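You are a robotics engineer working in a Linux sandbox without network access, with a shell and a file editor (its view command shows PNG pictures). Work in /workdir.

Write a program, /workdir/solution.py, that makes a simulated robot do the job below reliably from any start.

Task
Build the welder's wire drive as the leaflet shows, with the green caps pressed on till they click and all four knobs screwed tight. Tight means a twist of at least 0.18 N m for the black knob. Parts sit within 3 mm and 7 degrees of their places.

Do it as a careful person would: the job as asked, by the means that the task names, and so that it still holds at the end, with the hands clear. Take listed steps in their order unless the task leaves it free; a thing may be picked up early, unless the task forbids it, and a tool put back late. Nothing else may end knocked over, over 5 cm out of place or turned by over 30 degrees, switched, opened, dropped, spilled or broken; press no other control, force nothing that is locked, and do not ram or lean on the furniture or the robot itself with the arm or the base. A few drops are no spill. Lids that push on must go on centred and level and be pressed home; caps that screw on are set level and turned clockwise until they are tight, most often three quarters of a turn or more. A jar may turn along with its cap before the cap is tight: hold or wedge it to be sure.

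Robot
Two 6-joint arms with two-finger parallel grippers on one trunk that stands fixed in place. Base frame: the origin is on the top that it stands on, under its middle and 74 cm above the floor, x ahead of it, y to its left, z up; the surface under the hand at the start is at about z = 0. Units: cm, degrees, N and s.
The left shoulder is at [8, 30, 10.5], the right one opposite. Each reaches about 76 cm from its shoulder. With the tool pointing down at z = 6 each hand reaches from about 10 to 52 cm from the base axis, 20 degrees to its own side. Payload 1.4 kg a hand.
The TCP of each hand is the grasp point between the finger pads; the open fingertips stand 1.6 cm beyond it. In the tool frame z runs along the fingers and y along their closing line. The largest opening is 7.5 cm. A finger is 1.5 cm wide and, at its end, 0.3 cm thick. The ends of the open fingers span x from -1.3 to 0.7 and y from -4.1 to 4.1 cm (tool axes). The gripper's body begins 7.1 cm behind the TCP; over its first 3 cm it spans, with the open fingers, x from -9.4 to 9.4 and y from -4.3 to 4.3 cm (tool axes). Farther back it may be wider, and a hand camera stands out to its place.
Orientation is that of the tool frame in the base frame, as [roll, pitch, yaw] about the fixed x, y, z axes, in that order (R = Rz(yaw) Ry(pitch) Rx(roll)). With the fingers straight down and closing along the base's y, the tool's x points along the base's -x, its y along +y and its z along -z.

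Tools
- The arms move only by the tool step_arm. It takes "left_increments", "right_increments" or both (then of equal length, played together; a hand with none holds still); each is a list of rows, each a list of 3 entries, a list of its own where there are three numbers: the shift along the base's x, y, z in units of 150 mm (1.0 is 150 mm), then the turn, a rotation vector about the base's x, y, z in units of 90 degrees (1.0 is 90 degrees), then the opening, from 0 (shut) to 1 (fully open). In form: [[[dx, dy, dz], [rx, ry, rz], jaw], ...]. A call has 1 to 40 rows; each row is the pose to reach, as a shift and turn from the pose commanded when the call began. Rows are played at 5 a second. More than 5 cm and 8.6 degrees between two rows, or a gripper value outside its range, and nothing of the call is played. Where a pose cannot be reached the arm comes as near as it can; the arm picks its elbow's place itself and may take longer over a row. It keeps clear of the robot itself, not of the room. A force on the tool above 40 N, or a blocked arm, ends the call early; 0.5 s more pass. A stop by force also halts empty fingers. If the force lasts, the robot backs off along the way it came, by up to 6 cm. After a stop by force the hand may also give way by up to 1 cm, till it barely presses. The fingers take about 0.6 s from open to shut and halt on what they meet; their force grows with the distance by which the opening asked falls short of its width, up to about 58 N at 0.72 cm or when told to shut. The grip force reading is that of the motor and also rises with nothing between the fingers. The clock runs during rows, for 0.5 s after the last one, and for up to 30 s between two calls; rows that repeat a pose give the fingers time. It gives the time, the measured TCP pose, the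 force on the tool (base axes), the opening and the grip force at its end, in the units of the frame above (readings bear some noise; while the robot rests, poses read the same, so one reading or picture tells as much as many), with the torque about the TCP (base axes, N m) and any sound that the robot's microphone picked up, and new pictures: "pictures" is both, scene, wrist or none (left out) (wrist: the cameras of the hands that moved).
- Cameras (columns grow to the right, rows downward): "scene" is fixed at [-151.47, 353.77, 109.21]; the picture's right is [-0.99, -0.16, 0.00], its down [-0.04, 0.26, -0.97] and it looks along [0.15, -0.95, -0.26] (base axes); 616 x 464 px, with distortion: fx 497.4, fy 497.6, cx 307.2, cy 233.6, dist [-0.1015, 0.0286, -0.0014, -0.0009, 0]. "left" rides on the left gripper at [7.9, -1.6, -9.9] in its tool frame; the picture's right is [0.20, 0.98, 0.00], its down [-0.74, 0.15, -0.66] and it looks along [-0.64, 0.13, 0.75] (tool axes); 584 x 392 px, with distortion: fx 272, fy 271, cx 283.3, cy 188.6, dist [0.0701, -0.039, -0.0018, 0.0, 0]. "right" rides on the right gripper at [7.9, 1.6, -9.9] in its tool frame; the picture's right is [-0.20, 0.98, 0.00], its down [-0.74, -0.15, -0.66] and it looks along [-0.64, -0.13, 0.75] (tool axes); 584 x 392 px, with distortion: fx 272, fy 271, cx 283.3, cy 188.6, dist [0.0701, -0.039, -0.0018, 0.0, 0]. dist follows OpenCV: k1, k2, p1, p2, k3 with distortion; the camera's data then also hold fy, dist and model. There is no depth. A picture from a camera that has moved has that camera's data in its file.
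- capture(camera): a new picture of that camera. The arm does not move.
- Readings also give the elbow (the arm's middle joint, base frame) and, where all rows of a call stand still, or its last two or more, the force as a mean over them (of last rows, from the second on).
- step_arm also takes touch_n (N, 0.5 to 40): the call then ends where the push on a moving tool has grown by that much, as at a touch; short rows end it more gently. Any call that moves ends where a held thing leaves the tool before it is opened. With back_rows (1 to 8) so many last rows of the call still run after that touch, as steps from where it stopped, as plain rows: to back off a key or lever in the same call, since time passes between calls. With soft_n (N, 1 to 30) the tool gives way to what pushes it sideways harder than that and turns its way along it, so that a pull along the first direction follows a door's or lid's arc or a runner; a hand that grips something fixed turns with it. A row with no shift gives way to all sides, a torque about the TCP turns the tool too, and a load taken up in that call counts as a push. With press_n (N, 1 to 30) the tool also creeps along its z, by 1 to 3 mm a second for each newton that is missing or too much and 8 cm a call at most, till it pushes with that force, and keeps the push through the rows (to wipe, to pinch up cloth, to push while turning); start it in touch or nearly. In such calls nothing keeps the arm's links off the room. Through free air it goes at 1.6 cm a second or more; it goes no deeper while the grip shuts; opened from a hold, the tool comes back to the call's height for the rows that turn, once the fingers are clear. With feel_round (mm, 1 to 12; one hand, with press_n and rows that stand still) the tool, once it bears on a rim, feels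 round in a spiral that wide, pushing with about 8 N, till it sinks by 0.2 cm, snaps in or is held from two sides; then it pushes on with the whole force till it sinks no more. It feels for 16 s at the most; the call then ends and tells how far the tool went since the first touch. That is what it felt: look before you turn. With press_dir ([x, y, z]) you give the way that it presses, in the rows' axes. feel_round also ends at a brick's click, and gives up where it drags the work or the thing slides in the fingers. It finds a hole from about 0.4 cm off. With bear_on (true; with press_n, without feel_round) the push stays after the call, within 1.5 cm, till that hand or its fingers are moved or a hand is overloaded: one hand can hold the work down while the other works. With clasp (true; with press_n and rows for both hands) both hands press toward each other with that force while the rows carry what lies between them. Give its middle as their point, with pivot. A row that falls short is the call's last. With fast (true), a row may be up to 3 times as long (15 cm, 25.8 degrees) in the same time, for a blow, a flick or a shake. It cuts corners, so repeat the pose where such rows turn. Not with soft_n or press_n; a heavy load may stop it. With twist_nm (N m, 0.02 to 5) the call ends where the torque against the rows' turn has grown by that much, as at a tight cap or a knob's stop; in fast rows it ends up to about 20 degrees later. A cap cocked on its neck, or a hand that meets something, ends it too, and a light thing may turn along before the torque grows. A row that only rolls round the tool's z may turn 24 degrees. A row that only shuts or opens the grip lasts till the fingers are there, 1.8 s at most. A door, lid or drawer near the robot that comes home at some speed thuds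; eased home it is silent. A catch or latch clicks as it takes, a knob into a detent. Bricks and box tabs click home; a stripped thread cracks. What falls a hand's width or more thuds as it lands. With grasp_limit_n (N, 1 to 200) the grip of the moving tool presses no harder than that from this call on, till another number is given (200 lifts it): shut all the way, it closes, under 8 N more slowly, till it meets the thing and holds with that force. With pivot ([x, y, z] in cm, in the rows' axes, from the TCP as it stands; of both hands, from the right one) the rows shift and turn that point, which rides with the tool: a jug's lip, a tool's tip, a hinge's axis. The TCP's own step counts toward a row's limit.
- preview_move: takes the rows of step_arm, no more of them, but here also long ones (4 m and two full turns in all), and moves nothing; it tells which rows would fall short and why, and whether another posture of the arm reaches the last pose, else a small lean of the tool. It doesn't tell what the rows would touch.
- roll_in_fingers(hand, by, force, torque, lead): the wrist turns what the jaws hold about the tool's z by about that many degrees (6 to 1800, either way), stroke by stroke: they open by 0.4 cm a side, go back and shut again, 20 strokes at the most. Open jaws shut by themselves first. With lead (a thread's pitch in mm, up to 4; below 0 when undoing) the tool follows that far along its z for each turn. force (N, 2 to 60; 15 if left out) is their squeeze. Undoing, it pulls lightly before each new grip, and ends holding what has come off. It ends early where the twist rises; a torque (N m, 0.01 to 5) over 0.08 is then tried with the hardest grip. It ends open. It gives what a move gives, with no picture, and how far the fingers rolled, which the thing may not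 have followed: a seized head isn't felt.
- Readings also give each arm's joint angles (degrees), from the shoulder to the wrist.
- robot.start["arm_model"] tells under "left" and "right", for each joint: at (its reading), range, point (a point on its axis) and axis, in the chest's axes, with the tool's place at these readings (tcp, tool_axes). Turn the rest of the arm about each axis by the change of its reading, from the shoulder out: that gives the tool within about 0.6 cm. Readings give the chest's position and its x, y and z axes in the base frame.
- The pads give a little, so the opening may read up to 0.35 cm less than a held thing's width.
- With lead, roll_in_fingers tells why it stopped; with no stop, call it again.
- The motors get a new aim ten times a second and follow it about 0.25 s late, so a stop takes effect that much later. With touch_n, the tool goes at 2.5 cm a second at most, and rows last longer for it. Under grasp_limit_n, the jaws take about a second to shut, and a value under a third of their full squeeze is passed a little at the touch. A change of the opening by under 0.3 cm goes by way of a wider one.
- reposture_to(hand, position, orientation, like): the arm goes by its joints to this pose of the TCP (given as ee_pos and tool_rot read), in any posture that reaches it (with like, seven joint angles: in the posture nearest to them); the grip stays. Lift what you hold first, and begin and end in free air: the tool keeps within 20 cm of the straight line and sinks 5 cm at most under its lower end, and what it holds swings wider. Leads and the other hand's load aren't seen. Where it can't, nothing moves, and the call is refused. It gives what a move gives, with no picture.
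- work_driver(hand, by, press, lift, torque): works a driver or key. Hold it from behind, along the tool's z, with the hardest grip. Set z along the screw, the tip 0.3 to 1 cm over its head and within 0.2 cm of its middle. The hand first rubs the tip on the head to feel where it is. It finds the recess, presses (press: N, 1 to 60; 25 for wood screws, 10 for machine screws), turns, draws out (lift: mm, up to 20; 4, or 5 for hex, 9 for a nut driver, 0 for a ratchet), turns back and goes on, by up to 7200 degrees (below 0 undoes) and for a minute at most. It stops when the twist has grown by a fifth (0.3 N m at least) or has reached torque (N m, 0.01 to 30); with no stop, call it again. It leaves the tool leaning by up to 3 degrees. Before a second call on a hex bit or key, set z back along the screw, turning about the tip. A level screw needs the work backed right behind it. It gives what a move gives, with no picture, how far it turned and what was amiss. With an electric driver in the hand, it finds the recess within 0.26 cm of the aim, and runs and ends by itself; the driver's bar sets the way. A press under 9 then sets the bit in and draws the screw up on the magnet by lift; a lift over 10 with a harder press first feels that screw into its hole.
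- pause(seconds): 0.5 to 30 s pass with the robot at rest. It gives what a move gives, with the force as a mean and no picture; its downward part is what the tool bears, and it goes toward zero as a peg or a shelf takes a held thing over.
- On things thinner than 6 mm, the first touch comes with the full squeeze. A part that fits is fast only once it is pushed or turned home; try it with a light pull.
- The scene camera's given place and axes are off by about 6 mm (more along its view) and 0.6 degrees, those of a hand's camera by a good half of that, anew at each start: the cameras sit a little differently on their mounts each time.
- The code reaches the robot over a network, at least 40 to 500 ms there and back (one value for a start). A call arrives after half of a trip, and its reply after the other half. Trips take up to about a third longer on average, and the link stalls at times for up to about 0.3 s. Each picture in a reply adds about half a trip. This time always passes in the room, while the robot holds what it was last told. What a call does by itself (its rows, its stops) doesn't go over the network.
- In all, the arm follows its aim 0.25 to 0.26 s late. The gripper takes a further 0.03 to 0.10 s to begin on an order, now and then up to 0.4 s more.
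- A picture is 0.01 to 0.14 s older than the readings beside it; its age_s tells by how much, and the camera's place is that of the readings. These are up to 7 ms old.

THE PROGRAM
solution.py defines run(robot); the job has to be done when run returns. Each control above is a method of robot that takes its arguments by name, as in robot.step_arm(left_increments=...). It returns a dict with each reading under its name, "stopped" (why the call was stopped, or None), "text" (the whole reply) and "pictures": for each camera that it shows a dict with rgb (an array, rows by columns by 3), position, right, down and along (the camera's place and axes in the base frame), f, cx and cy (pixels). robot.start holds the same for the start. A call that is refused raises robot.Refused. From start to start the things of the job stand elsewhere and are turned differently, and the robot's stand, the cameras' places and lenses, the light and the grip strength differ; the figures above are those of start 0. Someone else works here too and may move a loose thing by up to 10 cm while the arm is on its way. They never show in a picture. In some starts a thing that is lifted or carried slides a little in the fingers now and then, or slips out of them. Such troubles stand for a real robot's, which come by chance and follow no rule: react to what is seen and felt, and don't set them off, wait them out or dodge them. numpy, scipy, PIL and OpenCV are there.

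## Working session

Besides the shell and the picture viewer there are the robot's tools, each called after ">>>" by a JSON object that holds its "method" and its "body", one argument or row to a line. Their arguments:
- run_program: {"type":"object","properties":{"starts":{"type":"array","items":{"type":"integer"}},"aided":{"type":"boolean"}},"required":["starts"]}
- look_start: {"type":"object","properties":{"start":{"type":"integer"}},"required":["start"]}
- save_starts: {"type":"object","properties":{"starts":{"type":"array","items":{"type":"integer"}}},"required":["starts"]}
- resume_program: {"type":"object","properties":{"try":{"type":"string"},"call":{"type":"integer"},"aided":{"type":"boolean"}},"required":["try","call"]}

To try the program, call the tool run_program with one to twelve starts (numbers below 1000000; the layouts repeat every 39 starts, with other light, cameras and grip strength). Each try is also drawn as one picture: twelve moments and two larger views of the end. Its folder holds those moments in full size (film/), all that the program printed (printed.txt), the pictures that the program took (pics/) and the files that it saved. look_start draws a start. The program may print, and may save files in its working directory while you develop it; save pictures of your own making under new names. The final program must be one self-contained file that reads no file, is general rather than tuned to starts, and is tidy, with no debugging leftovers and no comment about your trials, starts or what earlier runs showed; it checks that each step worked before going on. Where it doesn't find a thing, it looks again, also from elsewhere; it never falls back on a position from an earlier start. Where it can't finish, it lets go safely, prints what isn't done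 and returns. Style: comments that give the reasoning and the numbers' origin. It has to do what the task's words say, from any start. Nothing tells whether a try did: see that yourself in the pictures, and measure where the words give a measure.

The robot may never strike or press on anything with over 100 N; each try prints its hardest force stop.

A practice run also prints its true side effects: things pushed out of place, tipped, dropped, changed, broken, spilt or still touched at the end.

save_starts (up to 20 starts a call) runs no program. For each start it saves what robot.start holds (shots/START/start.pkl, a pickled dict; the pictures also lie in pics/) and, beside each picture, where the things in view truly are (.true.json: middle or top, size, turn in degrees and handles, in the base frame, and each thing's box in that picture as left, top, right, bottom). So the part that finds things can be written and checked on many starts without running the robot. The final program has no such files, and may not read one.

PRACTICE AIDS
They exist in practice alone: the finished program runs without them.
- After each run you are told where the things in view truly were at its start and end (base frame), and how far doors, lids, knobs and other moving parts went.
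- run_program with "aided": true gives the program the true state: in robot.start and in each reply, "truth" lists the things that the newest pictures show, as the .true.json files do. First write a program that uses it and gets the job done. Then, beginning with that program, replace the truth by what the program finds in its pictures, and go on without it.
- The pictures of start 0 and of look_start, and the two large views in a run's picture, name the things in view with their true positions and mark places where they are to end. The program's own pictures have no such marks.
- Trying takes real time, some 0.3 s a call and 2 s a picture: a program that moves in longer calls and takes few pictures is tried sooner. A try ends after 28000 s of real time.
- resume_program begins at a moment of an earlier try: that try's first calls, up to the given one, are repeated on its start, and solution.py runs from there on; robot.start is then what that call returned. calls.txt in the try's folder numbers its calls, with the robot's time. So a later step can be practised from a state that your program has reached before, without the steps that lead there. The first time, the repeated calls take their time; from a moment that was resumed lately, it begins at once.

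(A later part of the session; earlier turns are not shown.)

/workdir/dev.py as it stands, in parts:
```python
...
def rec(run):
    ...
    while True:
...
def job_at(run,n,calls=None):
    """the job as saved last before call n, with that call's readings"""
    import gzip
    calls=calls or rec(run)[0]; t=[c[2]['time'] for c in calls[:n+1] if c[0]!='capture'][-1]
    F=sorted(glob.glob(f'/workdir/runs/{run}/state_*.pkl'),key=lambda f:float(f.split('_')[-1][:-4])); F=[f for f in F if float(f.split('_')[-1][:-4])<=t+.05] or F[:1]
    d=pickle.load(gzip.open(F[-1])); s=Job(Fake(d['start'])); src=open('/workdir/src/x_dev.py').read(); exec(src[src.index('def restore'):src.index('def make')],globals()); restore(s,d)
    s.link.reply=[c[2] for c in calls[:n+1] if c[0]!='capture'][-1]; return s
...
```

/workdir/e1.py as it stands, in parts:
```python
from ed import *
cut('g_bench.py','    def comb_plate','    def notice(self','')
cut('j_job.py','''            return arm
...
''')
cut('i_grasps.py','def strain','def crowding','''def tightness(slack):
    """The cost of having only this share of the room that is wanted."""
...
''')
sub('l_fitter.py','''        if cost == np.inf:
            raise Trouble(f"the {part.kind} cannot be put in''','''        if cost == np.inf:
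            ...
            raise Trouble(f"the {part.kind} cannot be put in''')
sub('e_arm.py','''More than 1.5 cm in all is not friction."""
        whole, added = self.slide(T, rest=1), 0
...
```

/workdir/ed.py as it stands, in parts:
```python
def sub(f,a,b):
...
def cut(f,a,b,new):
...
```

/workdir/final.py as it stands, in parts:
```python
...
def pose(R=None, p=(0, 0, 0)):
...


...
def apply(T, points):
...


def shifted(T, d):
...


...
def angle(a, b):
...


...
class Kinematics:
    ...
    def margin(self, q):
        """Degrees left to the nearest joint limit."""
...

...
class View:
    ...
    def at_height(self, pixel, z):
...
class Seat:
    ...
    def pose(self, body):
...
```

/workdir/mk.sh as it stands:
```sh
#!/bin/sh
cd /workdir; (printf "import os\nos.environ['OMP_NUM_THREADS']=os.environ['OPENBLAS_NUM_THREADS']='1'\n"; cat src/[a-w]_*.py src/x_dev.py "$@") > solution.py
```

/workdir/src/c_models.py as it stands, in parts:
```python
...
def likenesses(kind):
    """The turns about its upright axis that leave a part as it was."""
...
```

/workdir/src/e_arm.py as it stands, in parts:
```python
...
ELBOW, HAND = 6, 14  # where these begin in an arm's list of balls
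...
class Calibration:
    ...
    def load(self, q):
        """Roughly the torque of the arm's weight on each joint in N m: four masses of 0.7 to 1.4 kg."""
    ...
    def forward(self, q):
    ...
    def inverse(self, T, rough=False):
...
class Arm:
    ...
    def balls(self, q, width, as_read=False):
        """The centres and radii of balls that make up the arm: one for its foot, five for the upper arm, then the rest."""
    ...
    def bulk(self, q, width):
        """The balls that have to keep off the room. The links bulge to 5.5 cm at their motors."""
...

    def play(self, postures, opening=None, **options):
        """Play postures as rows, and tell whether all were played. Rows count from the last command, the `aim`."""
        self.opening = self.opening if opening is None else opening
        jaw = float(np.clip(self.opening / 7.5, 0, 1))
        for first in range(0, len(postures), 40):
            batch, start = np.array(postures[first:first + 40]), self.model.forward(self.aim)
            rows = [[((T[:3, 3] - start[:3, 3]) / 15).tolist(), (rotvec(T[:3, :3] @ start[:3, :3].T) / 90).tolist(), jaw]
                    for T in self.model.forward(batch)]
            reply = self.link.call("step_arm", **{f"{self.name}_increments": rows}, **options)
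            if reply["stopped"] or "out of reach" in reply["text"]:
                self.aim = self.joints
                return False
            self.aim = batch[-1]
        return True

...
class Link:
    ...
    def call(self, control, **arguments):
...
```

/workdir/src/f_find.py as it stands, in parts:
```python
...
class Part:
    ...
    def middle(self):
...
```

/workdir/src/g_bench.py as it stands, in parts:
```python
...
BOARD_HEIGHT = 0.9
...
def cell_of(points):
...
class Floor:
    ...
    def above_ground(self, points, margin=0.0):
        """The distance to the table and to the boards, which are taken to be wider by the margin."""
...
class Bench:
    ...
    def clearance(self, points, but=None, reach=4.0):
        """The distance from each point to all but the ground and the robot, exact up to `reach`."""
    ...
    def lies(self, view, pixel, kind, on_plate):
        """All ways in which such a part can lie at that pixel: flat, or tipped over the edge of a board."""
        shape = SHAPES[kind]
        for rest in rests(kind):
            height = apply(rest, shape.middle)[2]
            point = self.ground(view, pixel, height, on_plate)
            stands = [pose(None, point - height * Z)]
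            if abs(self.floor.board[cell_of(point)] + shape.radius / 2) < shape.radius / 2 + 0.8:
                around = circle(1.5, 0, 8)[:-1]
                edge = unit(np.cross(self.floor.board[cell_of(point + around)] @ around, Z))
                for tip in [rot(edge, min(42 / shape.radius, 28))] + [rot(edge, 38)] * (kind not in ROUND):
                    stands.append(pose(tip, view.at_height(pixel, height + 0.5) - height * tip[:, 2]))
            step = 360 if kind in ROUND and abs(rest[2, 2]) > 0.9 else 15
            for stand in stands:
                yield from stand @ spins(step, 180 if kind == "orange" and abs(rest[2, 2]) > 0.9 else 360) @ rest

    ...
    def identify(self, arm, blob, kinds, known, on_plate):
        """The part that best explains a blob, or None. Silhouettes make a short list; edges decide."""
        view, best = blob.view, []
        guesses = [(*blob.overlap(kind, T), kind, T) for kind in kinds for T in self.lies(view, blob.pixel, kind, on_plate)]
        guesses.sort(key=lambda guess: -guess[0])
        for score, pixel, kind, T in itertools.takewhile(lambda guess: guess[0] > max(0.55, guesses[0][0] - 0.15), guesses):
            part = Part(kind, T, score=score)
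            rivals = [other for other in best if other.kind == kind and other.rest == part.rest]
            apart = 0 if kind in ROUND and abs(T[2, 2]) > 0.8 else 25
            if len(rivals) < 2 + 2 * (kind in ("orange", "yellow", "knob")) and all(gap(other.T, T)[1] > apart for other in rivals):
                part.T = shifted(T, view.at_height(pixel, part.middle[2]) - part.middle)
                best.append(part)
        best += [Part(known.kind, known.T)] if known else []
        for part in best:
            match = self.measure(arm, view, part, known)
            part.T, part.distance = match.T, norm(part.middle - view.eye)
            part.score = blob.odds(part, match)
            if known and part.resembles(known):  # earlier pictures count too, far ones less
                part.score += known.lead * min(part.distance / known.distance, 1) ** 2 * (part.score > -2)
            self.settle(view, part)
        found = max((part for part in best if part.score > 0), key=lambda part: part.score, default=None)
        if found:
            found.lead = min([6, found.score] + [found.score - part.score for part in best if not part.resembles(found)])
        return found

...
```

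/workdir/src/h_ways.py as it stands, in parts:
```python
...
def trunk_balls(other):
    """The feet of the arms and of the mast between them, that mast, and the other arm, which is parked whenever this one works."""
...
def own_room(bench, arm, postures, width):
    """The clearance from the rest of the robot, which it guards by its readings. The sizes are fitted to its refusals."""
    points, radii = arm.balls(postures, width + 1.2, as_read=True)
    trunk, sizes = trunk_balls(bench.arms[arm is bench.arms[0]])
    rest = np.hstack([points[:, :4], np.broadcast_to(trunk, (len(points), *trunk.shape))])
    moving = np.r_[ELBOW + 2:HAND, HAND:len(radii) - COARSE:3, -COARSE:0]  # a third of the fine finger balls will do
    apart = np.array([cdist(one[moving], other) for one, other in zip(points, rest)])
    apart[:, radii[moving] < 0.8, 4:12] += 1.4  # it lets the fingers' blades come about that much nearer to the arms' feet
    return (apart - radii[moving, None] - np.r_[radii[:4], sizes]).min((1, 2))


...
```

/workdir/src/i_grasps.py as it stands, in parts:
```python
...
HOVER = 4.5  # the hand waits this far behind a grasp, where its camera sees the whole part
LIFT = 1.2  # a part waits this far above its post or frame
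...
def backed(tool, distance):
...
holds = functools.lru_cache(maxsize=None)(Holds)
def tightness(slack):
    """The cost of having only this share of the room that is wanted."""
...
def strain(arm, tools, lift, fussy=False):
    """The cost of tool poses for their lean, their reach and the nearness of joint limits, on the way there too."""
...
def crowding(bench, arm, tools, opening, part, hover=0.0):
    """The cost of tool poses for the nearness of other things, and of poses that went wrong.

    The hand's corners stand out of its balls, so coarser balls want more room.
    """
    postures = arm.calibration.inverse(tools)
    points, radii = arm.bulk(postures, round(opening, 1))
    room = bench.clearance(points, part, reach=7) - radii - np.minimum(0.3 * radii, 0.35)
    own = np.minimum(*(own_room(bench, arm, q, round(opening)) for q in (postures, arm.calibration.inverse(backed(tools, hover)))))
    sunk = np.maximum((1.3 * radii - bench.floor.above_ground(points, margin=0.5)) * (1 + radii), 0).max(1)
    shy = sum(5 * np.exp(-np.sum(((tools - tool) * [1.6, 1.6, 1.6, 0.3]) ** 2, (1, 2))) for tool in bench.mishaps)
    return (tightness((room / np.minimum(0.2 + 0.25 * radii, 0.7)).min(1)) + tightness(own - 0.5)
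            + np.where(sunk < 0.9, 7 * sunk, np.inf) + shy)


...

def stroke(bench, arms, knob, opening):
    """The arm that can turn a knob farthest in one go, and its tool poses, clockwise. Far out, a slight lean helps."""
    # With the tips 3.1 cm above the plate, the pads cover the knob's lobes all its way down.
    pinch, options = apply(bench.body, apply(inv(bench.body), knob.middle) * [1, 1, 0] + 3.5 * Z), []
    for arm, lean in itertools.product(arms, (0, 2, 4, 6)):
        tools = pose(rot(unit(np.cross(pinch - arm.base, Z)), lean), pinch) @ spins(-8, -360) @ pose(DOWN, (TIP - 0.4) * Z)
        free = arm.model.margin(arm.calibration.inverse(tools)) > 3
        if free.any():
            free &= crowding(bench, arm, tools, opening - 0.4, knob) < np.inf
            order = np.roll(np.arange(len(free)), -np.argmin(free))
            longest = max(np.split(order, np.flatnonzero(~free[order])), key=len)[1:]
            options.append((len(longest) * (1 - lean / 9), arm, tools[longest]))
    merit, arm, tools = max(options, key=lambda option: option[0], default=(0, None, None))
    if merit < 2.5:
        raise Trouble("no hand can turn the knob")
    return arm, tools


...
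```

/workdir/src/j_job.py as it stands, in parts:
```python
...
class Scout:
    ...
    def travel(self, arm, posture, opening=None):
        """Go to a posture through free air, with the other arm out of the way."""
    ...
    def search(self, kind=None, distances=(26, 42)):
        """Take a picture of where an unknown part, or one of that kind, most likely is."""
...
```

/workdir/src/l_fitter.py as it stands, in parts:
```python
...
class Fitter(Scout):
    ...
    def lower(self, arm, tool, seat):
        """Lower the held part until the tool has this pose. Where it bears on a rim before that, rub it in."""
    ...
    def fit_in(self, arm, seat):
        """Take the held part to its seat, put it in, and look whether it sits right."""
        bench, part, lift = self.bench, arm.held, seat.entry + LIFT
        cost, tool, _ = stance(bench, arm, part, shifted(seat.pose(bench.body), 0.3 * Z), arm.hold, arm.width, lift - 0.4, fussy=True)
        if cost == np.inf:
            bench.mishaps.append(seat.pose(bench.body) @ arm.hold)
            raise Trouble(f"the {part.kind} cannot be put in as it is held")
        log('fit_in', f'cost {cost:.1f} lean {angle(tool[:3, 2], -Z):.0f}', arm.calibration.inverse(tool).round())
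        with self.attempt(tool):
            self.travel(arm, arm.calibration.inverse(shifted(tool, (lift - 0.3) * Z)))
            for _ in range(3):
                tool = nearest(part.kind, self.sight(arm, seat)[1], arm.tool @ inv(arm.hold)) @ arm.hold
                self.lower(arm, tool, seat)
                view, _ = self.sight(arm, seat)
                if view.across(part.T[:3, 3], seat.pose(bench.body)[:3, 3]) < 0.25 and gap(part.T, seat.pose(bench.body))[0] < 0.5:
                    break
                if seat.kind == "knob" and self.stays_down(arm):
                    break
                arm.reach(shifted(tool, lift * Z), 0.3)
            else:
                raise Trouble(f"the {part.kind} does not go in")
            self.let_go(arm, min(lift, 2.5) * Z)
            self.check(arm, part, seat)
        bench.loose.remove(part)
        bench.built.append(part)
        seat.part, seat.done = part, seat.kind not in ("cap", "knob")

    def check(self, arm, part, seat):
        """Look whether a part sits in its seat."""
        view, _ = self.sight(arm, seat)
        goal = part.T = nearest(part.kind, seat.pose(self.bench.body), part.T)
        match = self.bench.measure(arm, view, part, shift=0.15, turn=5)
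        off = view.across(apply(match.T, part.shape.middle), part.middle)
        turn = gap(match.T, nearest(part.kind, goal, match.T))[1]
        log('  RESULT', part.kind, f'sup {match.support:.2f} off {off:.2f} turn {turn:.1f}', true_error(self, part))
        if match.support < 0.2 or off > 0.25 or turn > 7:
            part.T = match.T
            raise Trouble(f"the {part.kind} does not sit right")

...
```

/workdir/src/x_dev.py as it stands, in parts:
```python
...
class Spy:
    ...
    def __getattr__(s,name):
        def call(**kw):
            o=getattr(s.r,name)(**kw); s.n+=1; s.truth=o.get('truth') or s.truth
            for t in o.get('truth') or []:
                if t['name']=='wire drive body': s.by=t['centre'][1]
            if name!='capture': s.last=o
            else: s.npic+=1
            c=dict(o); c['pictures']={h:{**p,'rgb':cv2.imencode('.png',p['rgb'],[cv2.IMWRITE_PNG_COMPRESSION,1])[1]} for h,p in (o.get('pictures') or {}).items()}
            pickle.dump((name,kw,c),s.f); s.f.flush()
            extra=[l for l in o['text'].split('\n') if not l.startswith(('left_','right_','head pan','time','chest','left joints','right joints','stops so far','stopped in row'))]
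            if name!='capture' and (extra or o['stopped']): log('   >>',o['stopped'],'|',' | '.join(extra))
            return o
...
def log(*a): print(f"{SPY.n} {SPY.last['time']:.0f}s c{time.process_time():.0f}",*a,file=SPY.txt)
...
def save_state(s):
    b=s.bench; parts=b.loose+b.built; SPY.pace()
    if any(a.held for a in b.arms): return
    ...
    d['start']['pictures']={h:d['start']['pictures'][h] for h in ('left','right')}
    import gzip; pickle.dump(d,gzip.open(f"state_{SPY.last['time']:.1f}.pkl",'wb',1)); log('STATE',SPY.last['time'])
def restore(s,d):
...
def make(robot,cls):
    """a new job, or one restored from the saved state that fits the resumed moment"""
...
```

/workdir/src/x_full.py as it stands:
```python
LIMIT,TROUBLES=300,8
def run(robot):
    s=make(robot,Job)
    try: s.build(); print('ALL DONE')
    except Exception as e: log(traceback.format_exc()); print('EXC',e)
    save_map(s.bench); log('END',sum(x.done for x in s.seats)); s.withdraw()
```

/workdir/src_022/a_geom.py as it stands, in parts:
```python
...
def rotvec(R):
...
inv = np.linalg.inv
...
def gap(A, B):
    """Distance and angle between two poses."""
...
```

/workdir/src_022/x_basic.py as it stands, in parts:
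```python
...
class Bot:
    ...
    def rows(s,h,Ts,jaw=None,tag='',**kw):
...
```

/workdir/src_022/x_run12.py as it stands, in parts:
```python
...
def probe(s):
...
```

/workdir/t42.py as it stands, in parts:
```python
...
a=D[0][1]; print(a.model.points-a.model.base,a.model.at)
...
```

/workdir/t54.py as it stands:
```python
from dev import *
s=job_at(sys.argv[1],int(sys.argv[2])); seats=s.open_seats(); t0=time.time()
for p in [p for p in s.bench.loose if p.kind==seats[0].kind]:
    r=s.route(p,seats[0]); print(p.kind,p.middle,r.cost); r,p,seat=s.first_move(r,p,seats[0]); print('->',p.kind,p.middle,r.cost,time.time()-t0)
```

```bash
cd /workdir && python see.py 027_start50 z 18 20 24 26 30 52 57 59; grep -v STATE runs/027_start50/log.txt | cut -c1-170 | awk '$1>=57 && $1<=72'
```

```text
57 804s c30   body sup 0.47 [-0.01 -0.02  0.  ] [-0.13 -0.03 -0.27]
57 804s c31   carrier sup 0.50 len 220 [-0.06 -0.18  0.  ]
57 804s c31   RESULT cap sup 0.72 off 0.28 turn 0.7 TRUE [-0.28 -0.19  0.03] tilt 0 yaw 133.0
57 804s c31 TROUBLE the cap does not sit right
59 808s c31 approach cap [ 35.99 -39.35   9.51] 0 right cost 3.7 lean 9 score 10.4 [0.17 1.14] False TRUE [ 0.1   0.   -0.11] tilt 0 yaw 133.0
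62 813s c31   at grasp [-0.01  0.07  0.09]
64 816s c31   pull 0.72 [-0.3, 0.4, -2.0]
67 819s c32   hold w 1.51 sup 0.56 0.58 [-0.1  -0.    0.14] [-0.07  0.1   0.01]
67 819s c32 fit_in cost 0.5 lean 8 [ -2.  -5. 110.  60.  91.  -4.]
69 821s c32   hold w 1.51 sup 0.69 0.69 [-0.02  0.    0.02] [ 0.01 -0.   -0.01]
69 821s c32   body sup 0.41 [-0.    0.26 -0.  ] [ 0.23 -0.14  0.04]
69 821s c32   part [0.94 1.28 1.78] tilt 3.2 TRUE [ 0.03  0.08 -0.06] tilt 5 yaw 117.0
69 821s c32   carrier sup 0.46 len 483 [-0.05 -0.13  0.01]
70 823s c32   above [ 1.07 -1.18  1.29]
71 825s c32   down 0.09 [ 1.17 -1.21  1.09] [3.8, -4.0, 8.6]
72 827s c32     rub 0.60 0.10 [ 0.1  -0.17 -0.04] [ 0.52 -0.07 -0.41] [-4.0, -0.7, 2.5]
```

View /workdir/pics/m.png

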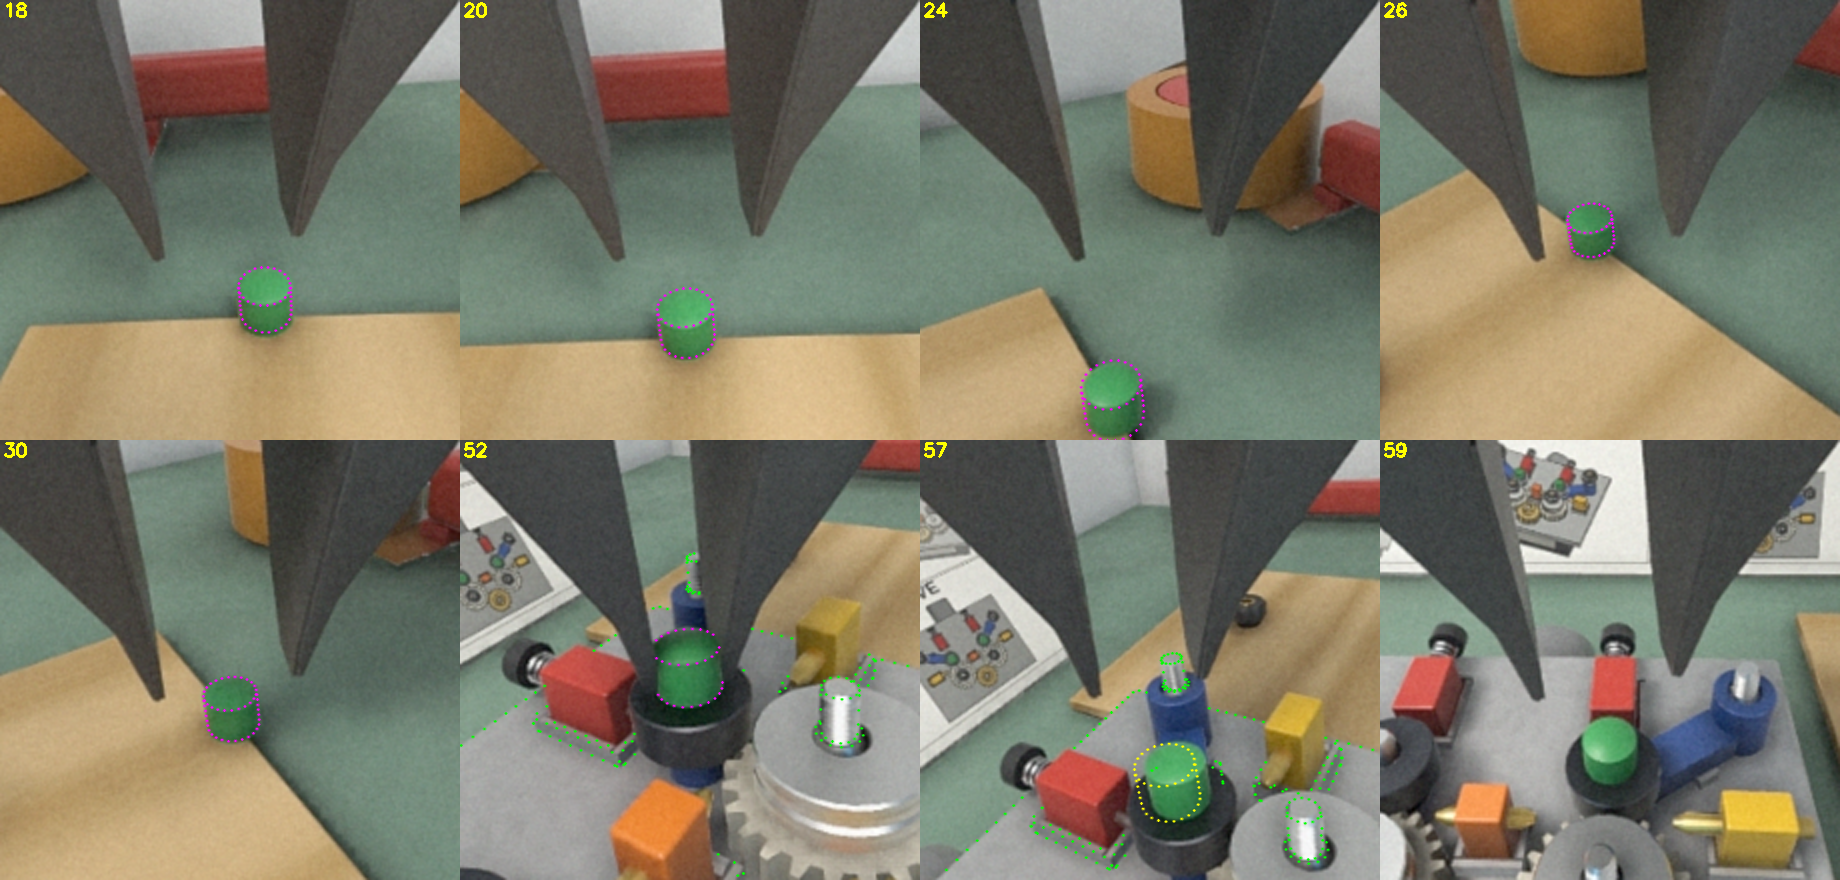

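```bash
cd /workdir && python - <<'E'
from ed import *
sub('i_grasps.py',"""    own = np.minimum(*(own_room(bench, arm, q, round(opening)) for q in (postures, arm.calibration.inverse(backed(tools, hover)))))
""","""    own = np.min([own_room(bench, arm, arm.calibration.inverse(backed(tools, way)), round(opening)) for way in {0, 0.6 * hover, hover}], 0)
""")
sub('l_fitter.py',"""        bench, part, lift = self.bench, arm.held, seat.entry + LIFT
""","""        bench, part, lift, clicks = self.bench, arm.held, seat.entry + LIFT, self.link.clicks
""")
sub('l_fitter.py',"""                self.lower(arm, tool, seat)
                view, _""","""                self.lower(arm, tool, seat)
                if self.link.clicks > clicks:
                    break
                view, _""")
sub('l_fitter.py',"""            self.check(arm, part, seat)
        bench.loose""","""            if self.link.clicks <= clicks:  # a cap that has clicked is home, and would now lift its arm along
                self.check(arm, part, seat)
        bench.loose""")
sub('l_fitter.py',"""        if match.support < 0.2 or off > 0.25 or turn > 7:
""","""        if match.support < 0.2 or off > (0.45 if seat.on else 0.25) or turn > 7:  # a pressure arm swings a little unseen
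""")
sub('g_bench.py',"""            stands = [pose(None, point - height * Z)]
""","""            stands = [pose(None, point - height * Z)]
            if abs(self.floor.board[cell_of(point)]) < 1.5 and not on_plate:  # the map is no surer than that of a board's edge
                stands = [pose(None, view.at_height(pixel, level + height) - height * Z) for level in (0, BOARD_HEIGHT)]
""")
sub('g_bench.py',"""            if len(rivals) < 2 + 2 * (kind in ("orange", "yellow", "knob")) and all(gap(other.T, T)[1] > apart for other in rivals):
""","""            alike = any(np.less_equal(gap(other.T, T), (1, apart)).all() for other in rivals)
            if len(rivals) < 3 + (kind in ("orange", "yellow", "knob", "cap")) and not alike:
""")
E
sed -i 's/(1, apart)/(np.inf, apart)/' src/g_bench.py; python - <<'E'
import sys; sys.path.insert(0,'/workdir')
from ed import *
sub('g_bench.py',"any(np.less_equal(gap(other.T, T), (np.inf, apart)).all() for other in rivals)","any(gap(other.T, T)[1] <= apart and abs(other.T[2, 3] - T[2, 3]) < 0.7 for other in rivals)")
E
cat t47.py | head -30; ls t*.py; python t54.py 022_start50 427
```

```text
"""t47.py run n... : replay notice at these calls, listing hypotheses near the picture's middle, with colour map"""
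from dev import *
run=sys.argv[1]; calls,notes=rec(run); old=Blob.odds; ims=[]
def odds(self,part,match):
    r=old(self,part,match)
    if norm(part.middle-self.view.eye)<24:
        coloured, whole = self.masks(part.kind, part.T)
        own, solid, shown = cv2.getRectSubPix(self.layers, whole.shape, (self.HALF, self.HALF)).transpose(2, 0, 1); near = grown(whole, 1)
        H.append((r,part.kind,part.T,f"{part.kind}{part.rest} {r:.1f} fill {np.where(coloured, own, solid)[whole].mean():.2f} spill {own[grown(whole, 5) & ~near].mean():.2f} sup {match.support:.2f} len {match.length/self.size:.1f} at {part.middle} tilt {angle(part.T[:3,:3]@rests(part.kind)[part.rest][2,:3],Z):.0f}"))
    return r
Blob.odds=odds
PAL=np.array([(60,90,60),(200,160,110),(130,130,130),(0,255,0),(0,0,255),(255,0,0),(255,255,0),(255,128,0),(170,140,0),(0,0,0)],'uint8')
for _,tag,d in notes:
    if tag!='notice' or str(d['n']) not in sys.argv[2:]: continue
    p=pic_of(calls[d['n']]); v=View(p,d['camera'])
    s=job_at(run,d['n'],calls); b=s.bench; arm=[a for a in b.arms if a.name==d['h']][0]; b.loose=[]; b.built=[Part(k,T) for k,T in d['built']]; H=[]
    b.notice(arm,v); H.sort(key=lambda h:-h[0]); print(d['n']); [print('   ',h[3]) for h in H[:4]]
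    c=v.colours(np.zeros((392,584),bool)); B=(170,30,420,230)
    ims+=[draw(v,p['rgb'],[(SHAPES[h[1]],h[2],[],(255,0,255)) for h in H[:1]],2,B),draw(v,PAL[c],[],2,B)]
os.path.exists('pics/m.png') and os.remove('pics/m.png'); mont(ims,'pics/m.png',4,1,False)
t1.py
t10.py
t11.py
t12.py
t13.py
t14.py
t15.py
t16.py
t17.py
t2.py
t20.py
t21.py
t22.py
t23.py
t24.py
t25.py
t26.py
t27.py
t28.py
t29.py
t3.py
t30.py
t31.py
t32.py
t33.py
t34.py
t35.py
t36.py
t37.py
t38.py
t39.py
t4.py
t40.py
t41.py
t42.py
t43.py
t44.py
t45.py
t46.py
t47.py
t48.py
t49.py
t5.py
t50.py
t51.py
t52.py
t53.py
t53b.py
t54.py
t55.py
t56.py
t57.py
t6.py
t7.py
t8.py
t9.py
t_kin.py
t_log.py
cap [ 14.07 -37.14   0.67] 17.777430452780933
-> cap [ 14.07 -37.14   0.67] 17.777430452780933 4.349025726318359
```

```bash
cd /workdir && python - <<'E'
from ed import *
sub('g_bench.py',"""            rivals = [other for other in best if other.kind == kind and other.rest == part.rest]
""","""            rivals = [other for other in best if (other.kind, other.rest) == (kind, part.rest) and abs(other.T - T)[2, 3] < 0.8]
""")
cut('g_bench.py',"            alike = any(","                part.T = shifted(T, view","""            if len(rivals) < 2 + 2 * (kind in ("orange", "yellow", "knob")) and all(gap(other.T, T)[1] > apart for other in rivals):
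""")
E
cat > t58.py <<'E'
"""postures at which the robot stopped short of itself"""
from dev import *
for run in sorted(sum([glob.glob('runs/'+a) for a in sys.argv[1:]],[])):
    run=run[5:]; calls,notes=rec(run); s=None
    for n,(name,kw,o) in enumerate(calls):
        if name=='step_arm' and 'would meet' in o['text']:
            s=s or job_at(run,n,calls); s.link.reply=o; arm=[a for a in s.bench.arms if a.name+'_increments' in kw][0]; q=arm.joints
            points,radii=arm.balls(q[None],round(arm.width)+1.2,as_read=True); trunk,sizes=trunk_balls(s.bench.arms[arm is s.bench.arms[0]])
            rest=np.vstack([points[0,:4],trunk]); mv=np.r_[ELBOW+2:len(radii)]; A=cdist(points[0,mv],rest)-radii[mv,None]-np.r_[radii[:4],sizes]; A[radii[mv]<.8,4:12]+=1
            i,j=np.unravel_index(A.argmin(),A.shape); T=arm.model.forward(q)
            print(run,n,q.round(),f'w {arm.width:.1f} own {A.min():.1f}',apply(inv(T),points[0,mv[i]]).round(1),j,'shoulder in tool',apply(inv(T),points[0,1]).round(1),re.search('short by.*?deg',o['text'])[0])
E
python t58.py '024*' '026*' '027*'; cat t42.py | head -40
```

```text
024_start50 1 [-27. -31. 138.  73.  96. -26.] w 3.1 own 0.7 [  8.3   1.7 -10.9] 2 shoulder in tool [ 5.6  6.5 -2.9] short by 1.7 cm and 1.0 deg
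024_start50 2 [-26. -31. 138.  72.  96. -26.] w 3.1 own 0.7 [  8.3   1.7 -10.9] 2 shoulder in tool [ 5.6  6.6 -3. ] short by 1.3 cm and 4.0 deg
024_start50 3 [-26. -31. 138.  72.  96. -26.] w 3.1 own 0.7 [  8.3   1.7 -10.9] 2 shoulder in tool [ 5.6  6.5 -3. ] short by 1.3 cm and 4.0 deg
024_start50 6 [-43. -32. 139.  72.  95. -32.] w 3.1 own 1.0 [-0.3  3.1 -4.2] 1 shoulder in tool [ 4.7  7.2 -3.3] short by 1.1 cm and 2.0 deg
024_start50 7 [-43. -32. 139.  72.  95. -32.] w 3.1 own 1.0 [-0.3  3.1 -4.2] 1 shoulder in tool [ 4.7  7.2 -3.3] short by 1.7 cm and 7.0 deg
024_start50 8 [-43. -32. 139.  72.  95. -32.] w 3.1 own 1.0 [-0.3  3.1 -4.2] 1 shoulder in tool [ 4.7  7.2 -3.4] short by 1.7 cm and 4.0 deg
024_start50 15 [-40. -37. 135.  74.  95. -25.] w 3.1 own 1.0 [  8.3   1.7 -10.9] 3 shoulder in tool [ 6.1  6.4 -1.9] short by 2.6 cm and 2.0 deg
024_start50 16 [-40. -37. 135.  74.  95. -25.] w 3.1 own 1.0 [  8.3   1.7 -10.9] 3 shoulder in tool [ 6.2  6.4 -1.9] short by 1.9 cm and 4.0 deg
024_start50 17 [-40. -37. 135.  74.  95. -25.] w 3.1 own 1.0 [  8.3   1.7 -10.9] 3 shoulder in tool [ 6.1  6.4 -1.9] short by 2.0 cm and 4.0 deg
026_start50 1 [-51. -19. 137.  71.  90. -38.] w 2.6 own 1.3 [0.5 2.2 1.4] 8 shoulder in tool [ 5.4  7.8 -3. ] short by 0.4 cm and 3.0 deg
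026_start50 2 [-51. -19. 137.  71.  90. -38.] w 2.6 own 1.3 [0.5 2.3 1.4] 8 shoulder in tool [ 5.5  7.8 -3. ] short by 0.6 cm and 3.0 deg
026_start50 5 [-40. -18. 138.  72.  90. -42.] w 3.3 own 1.1 [-0.3  3.1 -4.2] 1 shoulder in tool [ 4.2  7.9 -3.1] short by 0.6 cm and 0.0 deg
026_start50 7 [-40. -18. 138.  72.  90. -42.] w 3.3 own 1.1 [-0.3  3.1 -4.2] 1 shoulder in tool [ 4.2  7.9 -3.1] short by 0.4 cm and 1.0 deg
026_start50 12 [-40. -18. 139.  71.  91. -41.] w 3.3 own 1.2 [0.5 2.2 1.4] 8 shoulder in tool [ 4.3  8.1 -3.5] short by 1.2 cm and 0.0 deg
026_start50 14 [-40. -18. 139.  71.  91. -41.] w 3.3 own 1.2 [0.5 2.2 1.4] 8 shoulder in tool [ 4.3  8.1 -3.5] short by 0.5 cm and 0.0 deg
026_start50 15 [-41. -18. 139.  71.  91. -42.] w 2.6 own 1.1 [0.5 2.2 1.4] 8 shoulder in tool [ 4.3  8.1 -3.6] short by 0.5 cm and 6.0 deg
026_start50 16 [-41. -18. 139.  71.  91. -42.] w 2.6 own 1.1 [0.5 2.3 1.4] 8 shoulder in tool [ 4.4  8.1 -3.6] short by 0.7 cm and 7.0 deg
026_start50 19 [-51. -17. 136.  72.  90. -40.] w 2.6 own 1.2 [0.5 2.3 1.4] 8 shoulder in tool [ 5.4  8.  -2.6] short by 0.5 cm and 2.0 deg
026_start50 22 [-40. -17. 139.  70.  91. -41.] w 3.4 own 1.2 [0.5 2.2 1.4] 8 shoulder in tool [ 4.5  8.  -3.7] short by 1.1 cm and 0.0 deg
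026_start50 24 [-40. -17. 139.  70.  91. -41.] w 3.4 own 1.2 [0.5 2.2 1.4] 8 shoulder in tool [ 4.5  8.  -3.7] short by 0.8 cm and 1.0 deg
026_start50 25 [-41. -18. 140.  70.  91. -42.] w 2.6 own 1.1 [0.5 2.2 1.4] 8 shoulder in tool [ 4.4  8.  -3.8] short by 0.7 cm and 7.0 deg
027_start50 3 [-40. -18. 140.  70.  91. -42.] w 3.3 own 1.1 [0.5 2.2 1.4] 8 shoulder in tool [ 4.3  8.2 -3.7] short by 0.9 cm and 0.0 deg
027_start50 6 [-46. -17. 138.  71.  90. -41.] w 2.6 own 1.2 [0.5 2.2 1.4] 8 shoulder in tool [ 4.9  8.  -3.1] short by 0.5 cm and 7.0 deg
027_start50 9 [-50. -16. 137.  71.  89. -38.] w 2.6 own 1.3 [0.5 2.2 1.4] 8 shoulder in tool [ 5.7  7.6 -3. ] short by 0.8 cm and 0.0 deg
027_start50 12 [-51. -17. 136.  72.  89. -39.] w 0.6 own 1.3 [0.5 1.2 1.4] 8 shoulder in tool [ 5.6  7.8 -2.8] short by 2.0 cm and 5.0 deg
from t41 import *
D=[d for d in D if 'row 1' not in d[4] and ('meet' in d[4] or 'every row' in d[4])]
hit=np.array(['meet' in d[4] for d in D]); N=len(D); print(N,hit.mean())
W=np.array([d[2] for d in D]); M=np.array([d[1].mirror for d in D])
Th=np.array([d[1].model.forward(d[3]) for d in D])
# obstacle frames, each with its origin on the base axis at z=0 in the model posture; 3 = mast
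F=np.array([[pose(None,a.model.base),a.model.frames(q)[0]@pose(rot(Z,a.model.at[0]),a.model.base),a.model.frames(q)[1]@pose(rot(Z,a.model.at[0])@rot(Y,a.model.at[1]),a.model.points[1]),np.eye(4)] for b,a,w,q,t in D])
a=D[0][1]; print(a.model.points-a.model.base,a.model.at)
r0=np.array([own_room(b,a,q[None],w)[0] for b,a,w,q,t in D])
def report(r):
    print(' '.join(f'{lo}:{hit[(r>lo)&(r<=lo+.5)].mean():.2f}({((r>lo)&(r<=lo+.5)).sum()})' for lo in np.arange(-1.5,4,.5)))
report(r0)
if __name__=='__main__':
  # hand balls: x,y,z,r, kind(0 fixed sym,1 finger,2 camera mirror)
  H=np.array([(0,.2,1.3,.4,1),(-.6,.45,-1.5,.9,1),(-.3,1,-4.2,1,1),(-4,1,-4.2,1,1),(-.3,1.5,-5.8,1.1,1),(-4,1.4,-5.8,1.25,1),(-8.3,1.1,-6.5,1.25,1),(-7.9,2.9,-8.3,1.6,0),(-4.4,2.9,-8.3,1.6,0),(-.9,2.9,-8.3,1.6,0),(-4.4,0,-12,3.1,0),(-4.4,0,-16,3.1,0),(8.2,1.7,-10.5,1.7,2),(8.2,0,-10.5,1.2,2),(8.2,3.4,-10.5,1.2,2),(5,1,-12,1.6,2),(1.5,0,-12.5,1.6,2),(-4.4,0,-21,3.5,0)],float)
  O=np.array([(0,0,2,5.3,0),(-3.5,5.2,0,4.8,0),(-1,5.2,0,4.8,0),(2,0,10.5,4.5,1),(2,2,10.5,3.5,1),(0,2,6,3.5,1),(0,1.5,4,3,2),(0,0,9,3.3,2),(0,0,14,3.2,2),(0,0,19,3.2,2),(0,0,0,4.8,3),(-1.5,0,7,3.7,3),(-1.5,0,12,3.7,3),(-1.5,0,17,3.7,3),(-1.5,0,22,3.7,3),(-1.5,0,28,3.7,3)],float)
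  H0,O0=H.copy(),O.copy(); P=np.vstack([H[:,:4],O[:,:4]]); P0=P.copy(); nh=len(H); m1=m2=0
  for it in range(500):
    h,o=P[:nh],P[nh:]; S=np.array([1,-1])
    sy=np.where(H[:,4]==2,M[:,None,None]+0*S[:,None],S[:,None]*np.ones((N,1,1)))  # N,2,nh
    hp=np.stack(np.broadcast_arrays(h[:,0],sy*(h[:,1]+(H[:,4]==1)*W[:,None,None]/2),h[:,2]),-1).reshape(N,-1,3); hw=apply(Th,hp)
    op=(o[None,:,:3]*np.array([[1,1,1],[1,-1,1]])[:,None]).reshape(-1,3); fo=np.tile(O[:,4].astype(int),2); ow=np.einsum('njab,jb->nja',F[:,fo,:3,:3],op)+F[...,:3,3][:,fo]
    d=np.array([cdist(x,y) for x,y in zip(hw,ow)])-np.tile(h[:,3],2)[:,None]-np.tile(o[:,3],2); k=d.reshape(N,-1).argmin(1); i,j=np.unravel_index(k,d.shape[1:]); n=np.arange(N); r=d[n,i,j]
    sc=max(.6*.99**it,.15); p=1/(1+np.exp(np.clip(r/sc,-30,30))); g=(hit-p)/sc/(1+(np.abs(r)/2)**2)
    u=unit(hw[n,i]-ow[n,j]); G=(P-P0)*1.0
    gh=np.einsum('nab,na->nb',Th[:,:3,:3],u); gh[:,1]*=sy.reshape(N,-1)[n,i]; np.add.at(G,i%nh,np.c_[gh,-np.ones(N)]*g[:,None])
    go=-np.einsum('nab,na->nb',F[n,fo[j],:3,:3],u); go[:,1]*=np.where(j<len(O),1,-1); np.add.at(G,nh+j%len(O),np.c_[go,-np.ones(N)]*g[:,None])
    G[:nh]+=6*(P-P0)[:nh]; G[:nh,3]+=30*(P-P0)[:nh,3]
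    m1=.9*m1+.1*G; m2=.99*m2+.01*G*G; P-=.03*(1-it/520)*m1/np.sqrt(m2+1e-6)
    if it%100==99: print(it,((r<0)!=hit).mean().round(3))
  report(r)
  for k in range(len(P)): print(P0[k],P[k],np.r_[H[:,4],O[:,4]][k],(((i%nh==k)|(nh+j%len(O)==k))&(abs(r)<.7)).sum())
  for k in np.flatnonzero(hit&(r>.7))[:12]: print(D[k][3].round(),W[k],r[k].round(1),D[k][4][60:200])
```

```bash
cd /workdir && python - <<'E'
import pickle,re,collections
c,out=pickle.load(open('runs/023_start50/probe.pkl','rb'))
C=collections.Counter(re.sub(r'-?\d+\.\d+','#',o[2]) for o in out)
for t,n in C.most_common(9): print(n,t[:600],'\n')
print([o[2][:400] for o in out if 'row 1' in o[2]][:3])
E
cat t41.py | head -12; cat src/x_prev.py
```

```text
294 right hand would fall short: row 2 (row 2: the arm would meet the robot's body; short by # cm and # degrees; no clear posture reaches the last pose from here) 

261 every row is in reach 

128 right hand would fall short: row 2 (row 2: the arm would meet the robot's body; short by # cm and # degrees; no clear posture reaches the last pose from here; it does with the tool turned by [#, #, #] degrees about the base axes) 

8 right hand would fall short: row 1, 2 (row 1: the arm would meet the robot's body; short by # cm and # degrees; no clear posture reaches the last pose from here) 

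6 right hand would fall short: row 1, 2 (row 1: joint 6 at its end (1 is at the shoulder); short by # cm and # degrees; no clear posture reaches the last pose from here) 

2 right hand would fall short: row 1, 2 (row 1: the arm would meet the robot's body; short by # cm and # degrees; no clear posture reaches the last pose from here; it does with the tool turned by [#, #, #] degrees about the base axes) 

1 right hand would fall short: row 1 (row 1: joint 4 at its end (1 is at the shoulder); short by # cm and # degrees; no clear posture reaches the last pose from here) 

['right hand would fall short: row 1, 2 (row 1: joint 6 at its end (1 is at the shoulder); short by 0.5 cm and 8.0 degrees; no clear posture reaches the last pose from here)', 'right hand would fall short: row 1 (row 1: joint 4 at its end (1 is at the shoulder); short by 1.0 cm and 15.0 degrees; no clear posture reaches the last pose from here)', 'right hand would fall short: row 1, 2 (row 1: joint 6 at its end (1 is at the shoulder); short by 0.3 cm and 6.0 degrees; no clear posture reaches the last pose from here)']
from dev import *
import collections
D=[]
for run in runs('021*'):
    s=Scout(Fake(pickle.load(open(f'runs/{run}/rec.pkl','rb'))[2])); b=s.bench
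    for h,w,q,t in pickle.load(open(f'runs/{run}/probe.pkl','rb')): D.append((b,b.arms[h=='left'],w,q,t))
if __name__=='__main__':
    C=collections.Counter(re.sub(r'-?\d+\.?\d*','N',d[4].replace('row 1','row one').replace('row 2','row two'))[:150] for d in D)
    for k,v in C.most_common(8): print(v,k)
    r=np.array([own_room(b,a,q[None],w)[0] for b,a,w,q,t in D]); hit=np.array(['meet' in d[4] for d in D])
    for lo in np.arange(-1.5,4.5,.5): m=(r>lo)&(r<lo+.5); print(lo,m.sum(),hit[m].mean().round(2))
def run(robot):
    s=make(robot,Job); seed=int(os.getcwd().split('start')[-1]); arm=s.bench.arms[seed%2]; rng=np.random.default_rng(seed); out=[]
    for a in s.bench.arms: a.follow([a.aim-20*np.eye(6)[1],PARK],3.5)
    arm.follow([np.array([0,0,80,70,90,0.])]); S=arm.model.forward(arm.aim)
    for w in (0.5,3.5,6.4):
        arm.grip(w); arm.play([arm.aim]*3); k=0
        while k<260:
            h=rng.uniform(-120,120); R=rot(Z,h); T=pose(R@rot(Y,rng.uniform(-40,40))@rot(X,rng.normal(0,15))@DOWN@rot(Z,rng.uniform(-115,115)),arm.model.base+R@(rng.uniform(7,20),0,rng.uniform(1,3) if k%2 else rng.uniform(1,16)))
            if k>225: T[:2,3]=rng.uniform(2,14),rng.uniform(-14,8)*arm.mirror
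            q=arm.model.inverse(T)
            if arm.model.margin(q)<3 or not -1.5<own_room(s.bench,arm,q[None],w)[0]<4.5: continue
            rows=[[((U[:3,3]-S[:3,3])/15).tolist(),(rotvec(U[:3,:3]@S[:3,:3].T)/90).tolist(),w/7.5] for U in arm.model.forward(np.array([np.r_[q[0],0,100,70,90,q[5]],q]))]
            try: t=SPY.r.preview_move(**{arm.name+'_increments':rows})['text']
            except Exception as e: t='EXC '+str(e)
            out.append((arm.name,w,q,t)); k+=1
    pickle.dump(out,open('probe.pkl','wb'))
```

```bash
cd /workdir && python - <<'E'
from ed import *
cut('e_arm.py',"    def play(self, postures, opening=None, **options):","            if reply[\"stopped\"] or","""    def rows(self, postures, opening):
        \"\"\"Postures as the rows of a call. They count from the last command, the `aim`.\"\"\"
        start, jaw = self.model.forward(self.aim), float(np.clip(opening / 7.5, 0, 1))
        return {f"{self.name}_increments": [[((T - start)[:3, 3] / 15).tolist(), (rotvec(T @ inv(start)) / 90).tolist(), jaw]
                                            for T in self.model.forward(np.array(postures))]}

    def may_pass(self, tools, opening):
        \"\"\"Ask the robot whether it would let the tool through a few poses. Three rows before them lead there in free air.\"\"\"
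        way = self.calibration.inverse(np.array(tools))
        lead = np.linspace(self.aim, [way[0, 0], 0, 100, 70, 90, way[0, 5]], 4)[1:]
        with contextlib.suppress(self.link.robot.Refused):
            return not re.match("[^(]*[4-9]", self.link.robot.preview_move(**self.rows([*lead, *way], opening))["text"])

    def play(self, postures, opening=None, **options):
        \"\"\"Play postures, and tell whether all were played.\"\"\"
        self.opening = self.opening if opening is None else opening
        for first in range(0, len(postures), 40):
            batch = np.array(postures[first:first + 40])
            reply = self.link.call("step_arm", **self.rows(batch, self.opening), **options)
""")
sub('h_ways.py',"+= 1.4  # it lets the fingers' blades come about that much nearer","+= 1.0  # it lets the fingers' blades come that much nearer")
sub('i_grasps.py',"""    own = np.min([own_room(bench, arm, arm.calibration.inverse(backed(tools, way)), round(opening)) for way in {0, 0.6 * hover, hover}], 0)
""","""    own = np.min([own_room(bench, arm, arm.calibration.inverse(backed(tools, way)), round(opening)) for way in {0, hover}], 0)
""")
cut('i_grasps.py',"    return (tightness((room / np.minimum","def stroke(","""    return (tightness((room / np.minimum(0.2 + 0.25 * radii, 0.7)).min(1)) + tightness(np.maximum(own - 0.5, 0.13 + own / 20))
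            + np.where(sunk < 0.9, 7 * sunk, np.inf) + shy), own < 1.5


def stance(bench, arm, part, T, hold, width, lift, fussy=False):
    \"\"\"The cost, tool pose and opening of the best way to have a part at the pose T in this hold.\"\"\"
    tools, hover = T @ likenesses(part.kind) @ hold, HOVER * (not fussy)
    costs, options = strain(arm, tools, lift, fussy), []
    tools, costs = tools[costs < np.inf], costs[costs < np.inf]
    for extra, risk in ([(0.6, 0)] if fussy else [(1.5, 0), (0.8, 1.2)]) if len(tools) else []:
        crowded, doubtful = crowding(bench, arm, tools, width + extra, part, hover)
        options += zip(costs + risk + crowded, tools, itertools.repeat(width + extra), doubtful)
    for cost, tool, opening, doubtful in sorted(options, key=lambda option: option[0]):
        if cost < np.inf and (not doubtful or arm.may_pass([backed(tool, way) for way in np.linspace(hover, 0, 5)], opening)):
            return cost, tool, opening
    return np.inf, None, None


""")
sub('i_grasps.py','''    """The cost of tool poses for the nearness of other things, and of poses that went wrong.

    The hand's''','''    """The cost of tool poses for the nearness of other things and of mishaps, and whether the robot might refuse each.

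    The hand's''')
sub('i_grasps.py',"crowding(bench, arm, tools, opening - 0.4, knob) < np.inf","crowding(bench, arm, tools, opening - 0.4, knob)[0] < np.inf")
sub('x_dev.py',"""            o=getattr(s.r,name)(**kw); s.n+=1;""","""            o=getattr(s.r,name)(**kw)
            if name=='preview_move': s.asked=s.__dict__.get('asked',0)+1; return o
            s.n+=1;""")
sub('x_dev.py',"log('STATE',SPY.last['time'])","log('STATE',SPY.last['time'],'asked',SPY.__dict__.get('asked',0))")
E
grep -n -A8 "class Fake" dev.py; grep -n -A4 "^def rotvec" src/a_geom.py; head -3 runs/023_start50/calls.txt | cut -c1-150; wc -l runs/023_start50/calls.txt; ./mk.sh src/x_full.py
```

```text
72:class Fake:
73-    def __init__(s,start): s.start=start
74-def true_body(calls):
75-    n=[t for c in calls for t in c[2].get('truth') or []]
76-    return pose(None,(31.75,([t['centre'][1] for t in n if t['name']=='wire drive body']+[5])[0],6.2))
77-def runs(*pats): return [os.path.basename(p) for pat in pats for p in sorted(glob.glob(f'/workdir/runs/{pat}'),key=lambda p:(p.split('start')[0],int(p.split('start')[1])))]
78-def crop(v,pic,point,cm,items=(),size=200,text=None):
79-    c=v.project(point); R=max(int(cm*v.scale(point)),8); c=np.clip(np.round(c),R-290,np.array([584,392])+290-R)
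80-    im=cv2.resize(draw(v,pic['rgb'],items,size/2/R,(*(c-R),*(c+R)),.75),(size,size))
35:def rotvec(R):
36-    return Rotation.from_matrix(R[..., :3, :3]).as_rotvec(degrees=True)
37-
38-
39-def pose(R=None, p=(0, 0, 0)):
1 3.2 s step_arm
2 3.4 s capture
3 6.8 s step_arm
1128 runs/023_start50/calls.txt
```

>>> {"method": "resume_program", "body": {
  "try": "022_start50",
  "call": 427,
  "aided": true
}}

```text
start 50: the program ran to its end; ended at 956 s after 593 calls; force stops 0; side effects: none; picture: runs/028_start50/film.png
truly, at the start (base frame, cm): white drive gear middle [30.3, 7.0, 0.6], turned 93.0 degrees; grooved steel roller middle [38.4, -14.6, 1.5], turned 119.0 degrees; blue pressure arm middle [39.2, 3.8, 2.2], turned 79.0 degrees; white drive gear middle [9.6, -55.0, 0.6], turned 56.0 degrees; blue pressure arm middle [47.6, -51.2, 2.6], turned -173.0 degrees; brass pinion middle [24.1, -4.6, 2.1], turned 87.0 degrees; black knob middle [52.2, -2.1, 0.9], turned -42.0 degrees; black knob middle [41.9, -61.5, 1.8], turned -52.0 degrees; wire drive body middle [33.5, -35.0, 4.9], turned -90.0 degrees; contact tip box middle [53.5, 20.0, 1.4], turned -90.0 degrees; orange spatter blanket middle [24.5, 38.9, 2.3], its own corners [[22.6, 40.0, 0.1], [19.7, 25.6, 2.7], [24.0, 37.9, 6.7], [31.9, 54.5, 0.6]], 24% lying open; leaflet middle [62.5, -35.0, 13.3], turned -90.0 degrees; drive parts board middle [34.5, -10.0, 0.5], turned -90.0 degrees; gas nozzle box middle [61.5, 20.0, 1.8], turned -90.0 degrees; blanket weight middle [32.4, 58.5, 2.3], turned -90.0 degrees; drive roller box middle [69.5, 20.0, 1.6], turned -90.0 degrees
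truly, at the end (base frame, cm): wire drive body middle [33.5, -35.0, 4.9], turned -90.0 degrees; leaflet middle [62.5, -35.0, 13.3], turned -90.0 degrees; orange spatter blanket middle [24.5, 38.9, 2.3], its own corners [[22.6, 40.0, 0.1], [19.7, 25.6, 2.7], [24.0, 37.9, 6.7], [31.9, 54.5, 0.6]], 24% lying open; drive parts board middle [34.5, -10.0, 0.5], turned -90.0 degrees
EXC dev limit
```

```bash
cd /workdir && grep -E "approach|TROUBLE|RESULT|>>|pull|LOST|search|STATE|set down|at grasp|Error" runs/$(ls runs | tail -1)/log.txt | cut -c1-170 | head -50
```

```text
0 702s c1 STATE 701.9 asked 0
2 732s c10 TROUBLE there is no way to take the cap
2 732s c10 STATE 731.5 asked 69
4 758s c18 TROUBLE there is no way to take the cap
4 758s c18 STATE 758.2 asked 138
6 786s c25 TROUBLE there is no way to take the cap
6 786s c25 STATE 785.5 asked 207
6 786s c25 search cap
10 818s c33 TROUBLE there is no way to take the cap
10 818s c34 STATE 817.8 asked 267
12 842s c41 TROUBLE there is no way to take the cap
12 842s c42 STATE 841.8 asked 327
14 866s c50 TROUBLE there is no way to take the cap
14 866s c50 STATE 866.0 asked 387
14 866s c50 search cap
18 894s c58 TROUBLE there is no way to take the cap
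18 894s c58 STATE 894.1 asked 447
20 918s c64 approach cap [ 13.99 -37.15   0.68] 0 right cost 17.2 lean 19 score 9.6 [0.34 0.57] True TRUE [-0.09  0.06  0.02] tilt 0 yaw 16.0
21 920s c64    >> None | right hand out of reach, approached as far as the arm can: row 2 (row 2: the arm would meet the robot's body; short by 0.4 cm and 0.0 degrees)
21 920s c64   at grasp [-0.17  0.07 -3.39]
23 922s c64 TROUBLE the fingers missed the cap
23 922s c64 STATE 921.8 asked 507
25 950s c73 TROUBLE there is no way to take the cap
    if s.last['time']-s.r.start['time']>LIMIT or open('log.txt').read().count('TROUBLE')>TROUBLES: raise RuntimeError('dev limit')
RuntimeError: dev limit
```

```bash
cd /workdir && cat > src/x_prev3.py <<'E'
LIMIT,TROUBLES=2900,14
def run(robot):
    s=make(robot,Job); b=s.bench; arm=s.arms[0]; p=min([p for p in b.loose if p.kind=='cap'],key=lambda p:p.middle[0]); H=holds('cap'); out=[]
    p.T=shifted(p.T,np.array([13.91,-37.1,.69])-p.middle)
    s.travel(arm,np.array([-40,-5,110,70,90,0.]),2.4)
    T=(p.T@H.grasps).reshape(-1,4,4); R=np.tile(H.risks,len(H.grasps)); Q=arm.calibration.inverse(T); ok=(arm.model.margin(Q)>2)&(T[:,2,2]<-.6); T,Q,R=T[ok],Q[ok],R[ok]
    own=own_room(b,arm,Q,2); pts,r=arm.bulk(Q,2.4); room=(b.clearance(pts,p,7)-r-np.minimum(.3*r,.35)); sunk=np.maximum((1.3*r-b.floor.above_ground(pts,.5))*(1+r),0).max(1)
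    for k in np.flatnonzero((own>-.7)&(room.min(1)>-2)&(sunk<.9))[:250]:
        t=SPY.r.preview_move(**arm.rows(arm.calibration.inverse(np.array([shifted(T[k],(5,-3,1)),T[k]])),2.4))['text']
        log('every' in t,Q[k].round(),f'lean {angle(T[k,:3,2],-Z):.0f} own {own[k]:.1f} room {room[k].min():.1f}@{room[k].argmin()} risk {R[k]}',re.findall('short by.*?deg',t))
E
./mk.sh src/x_prev3.py
```

```text
(no output)
```

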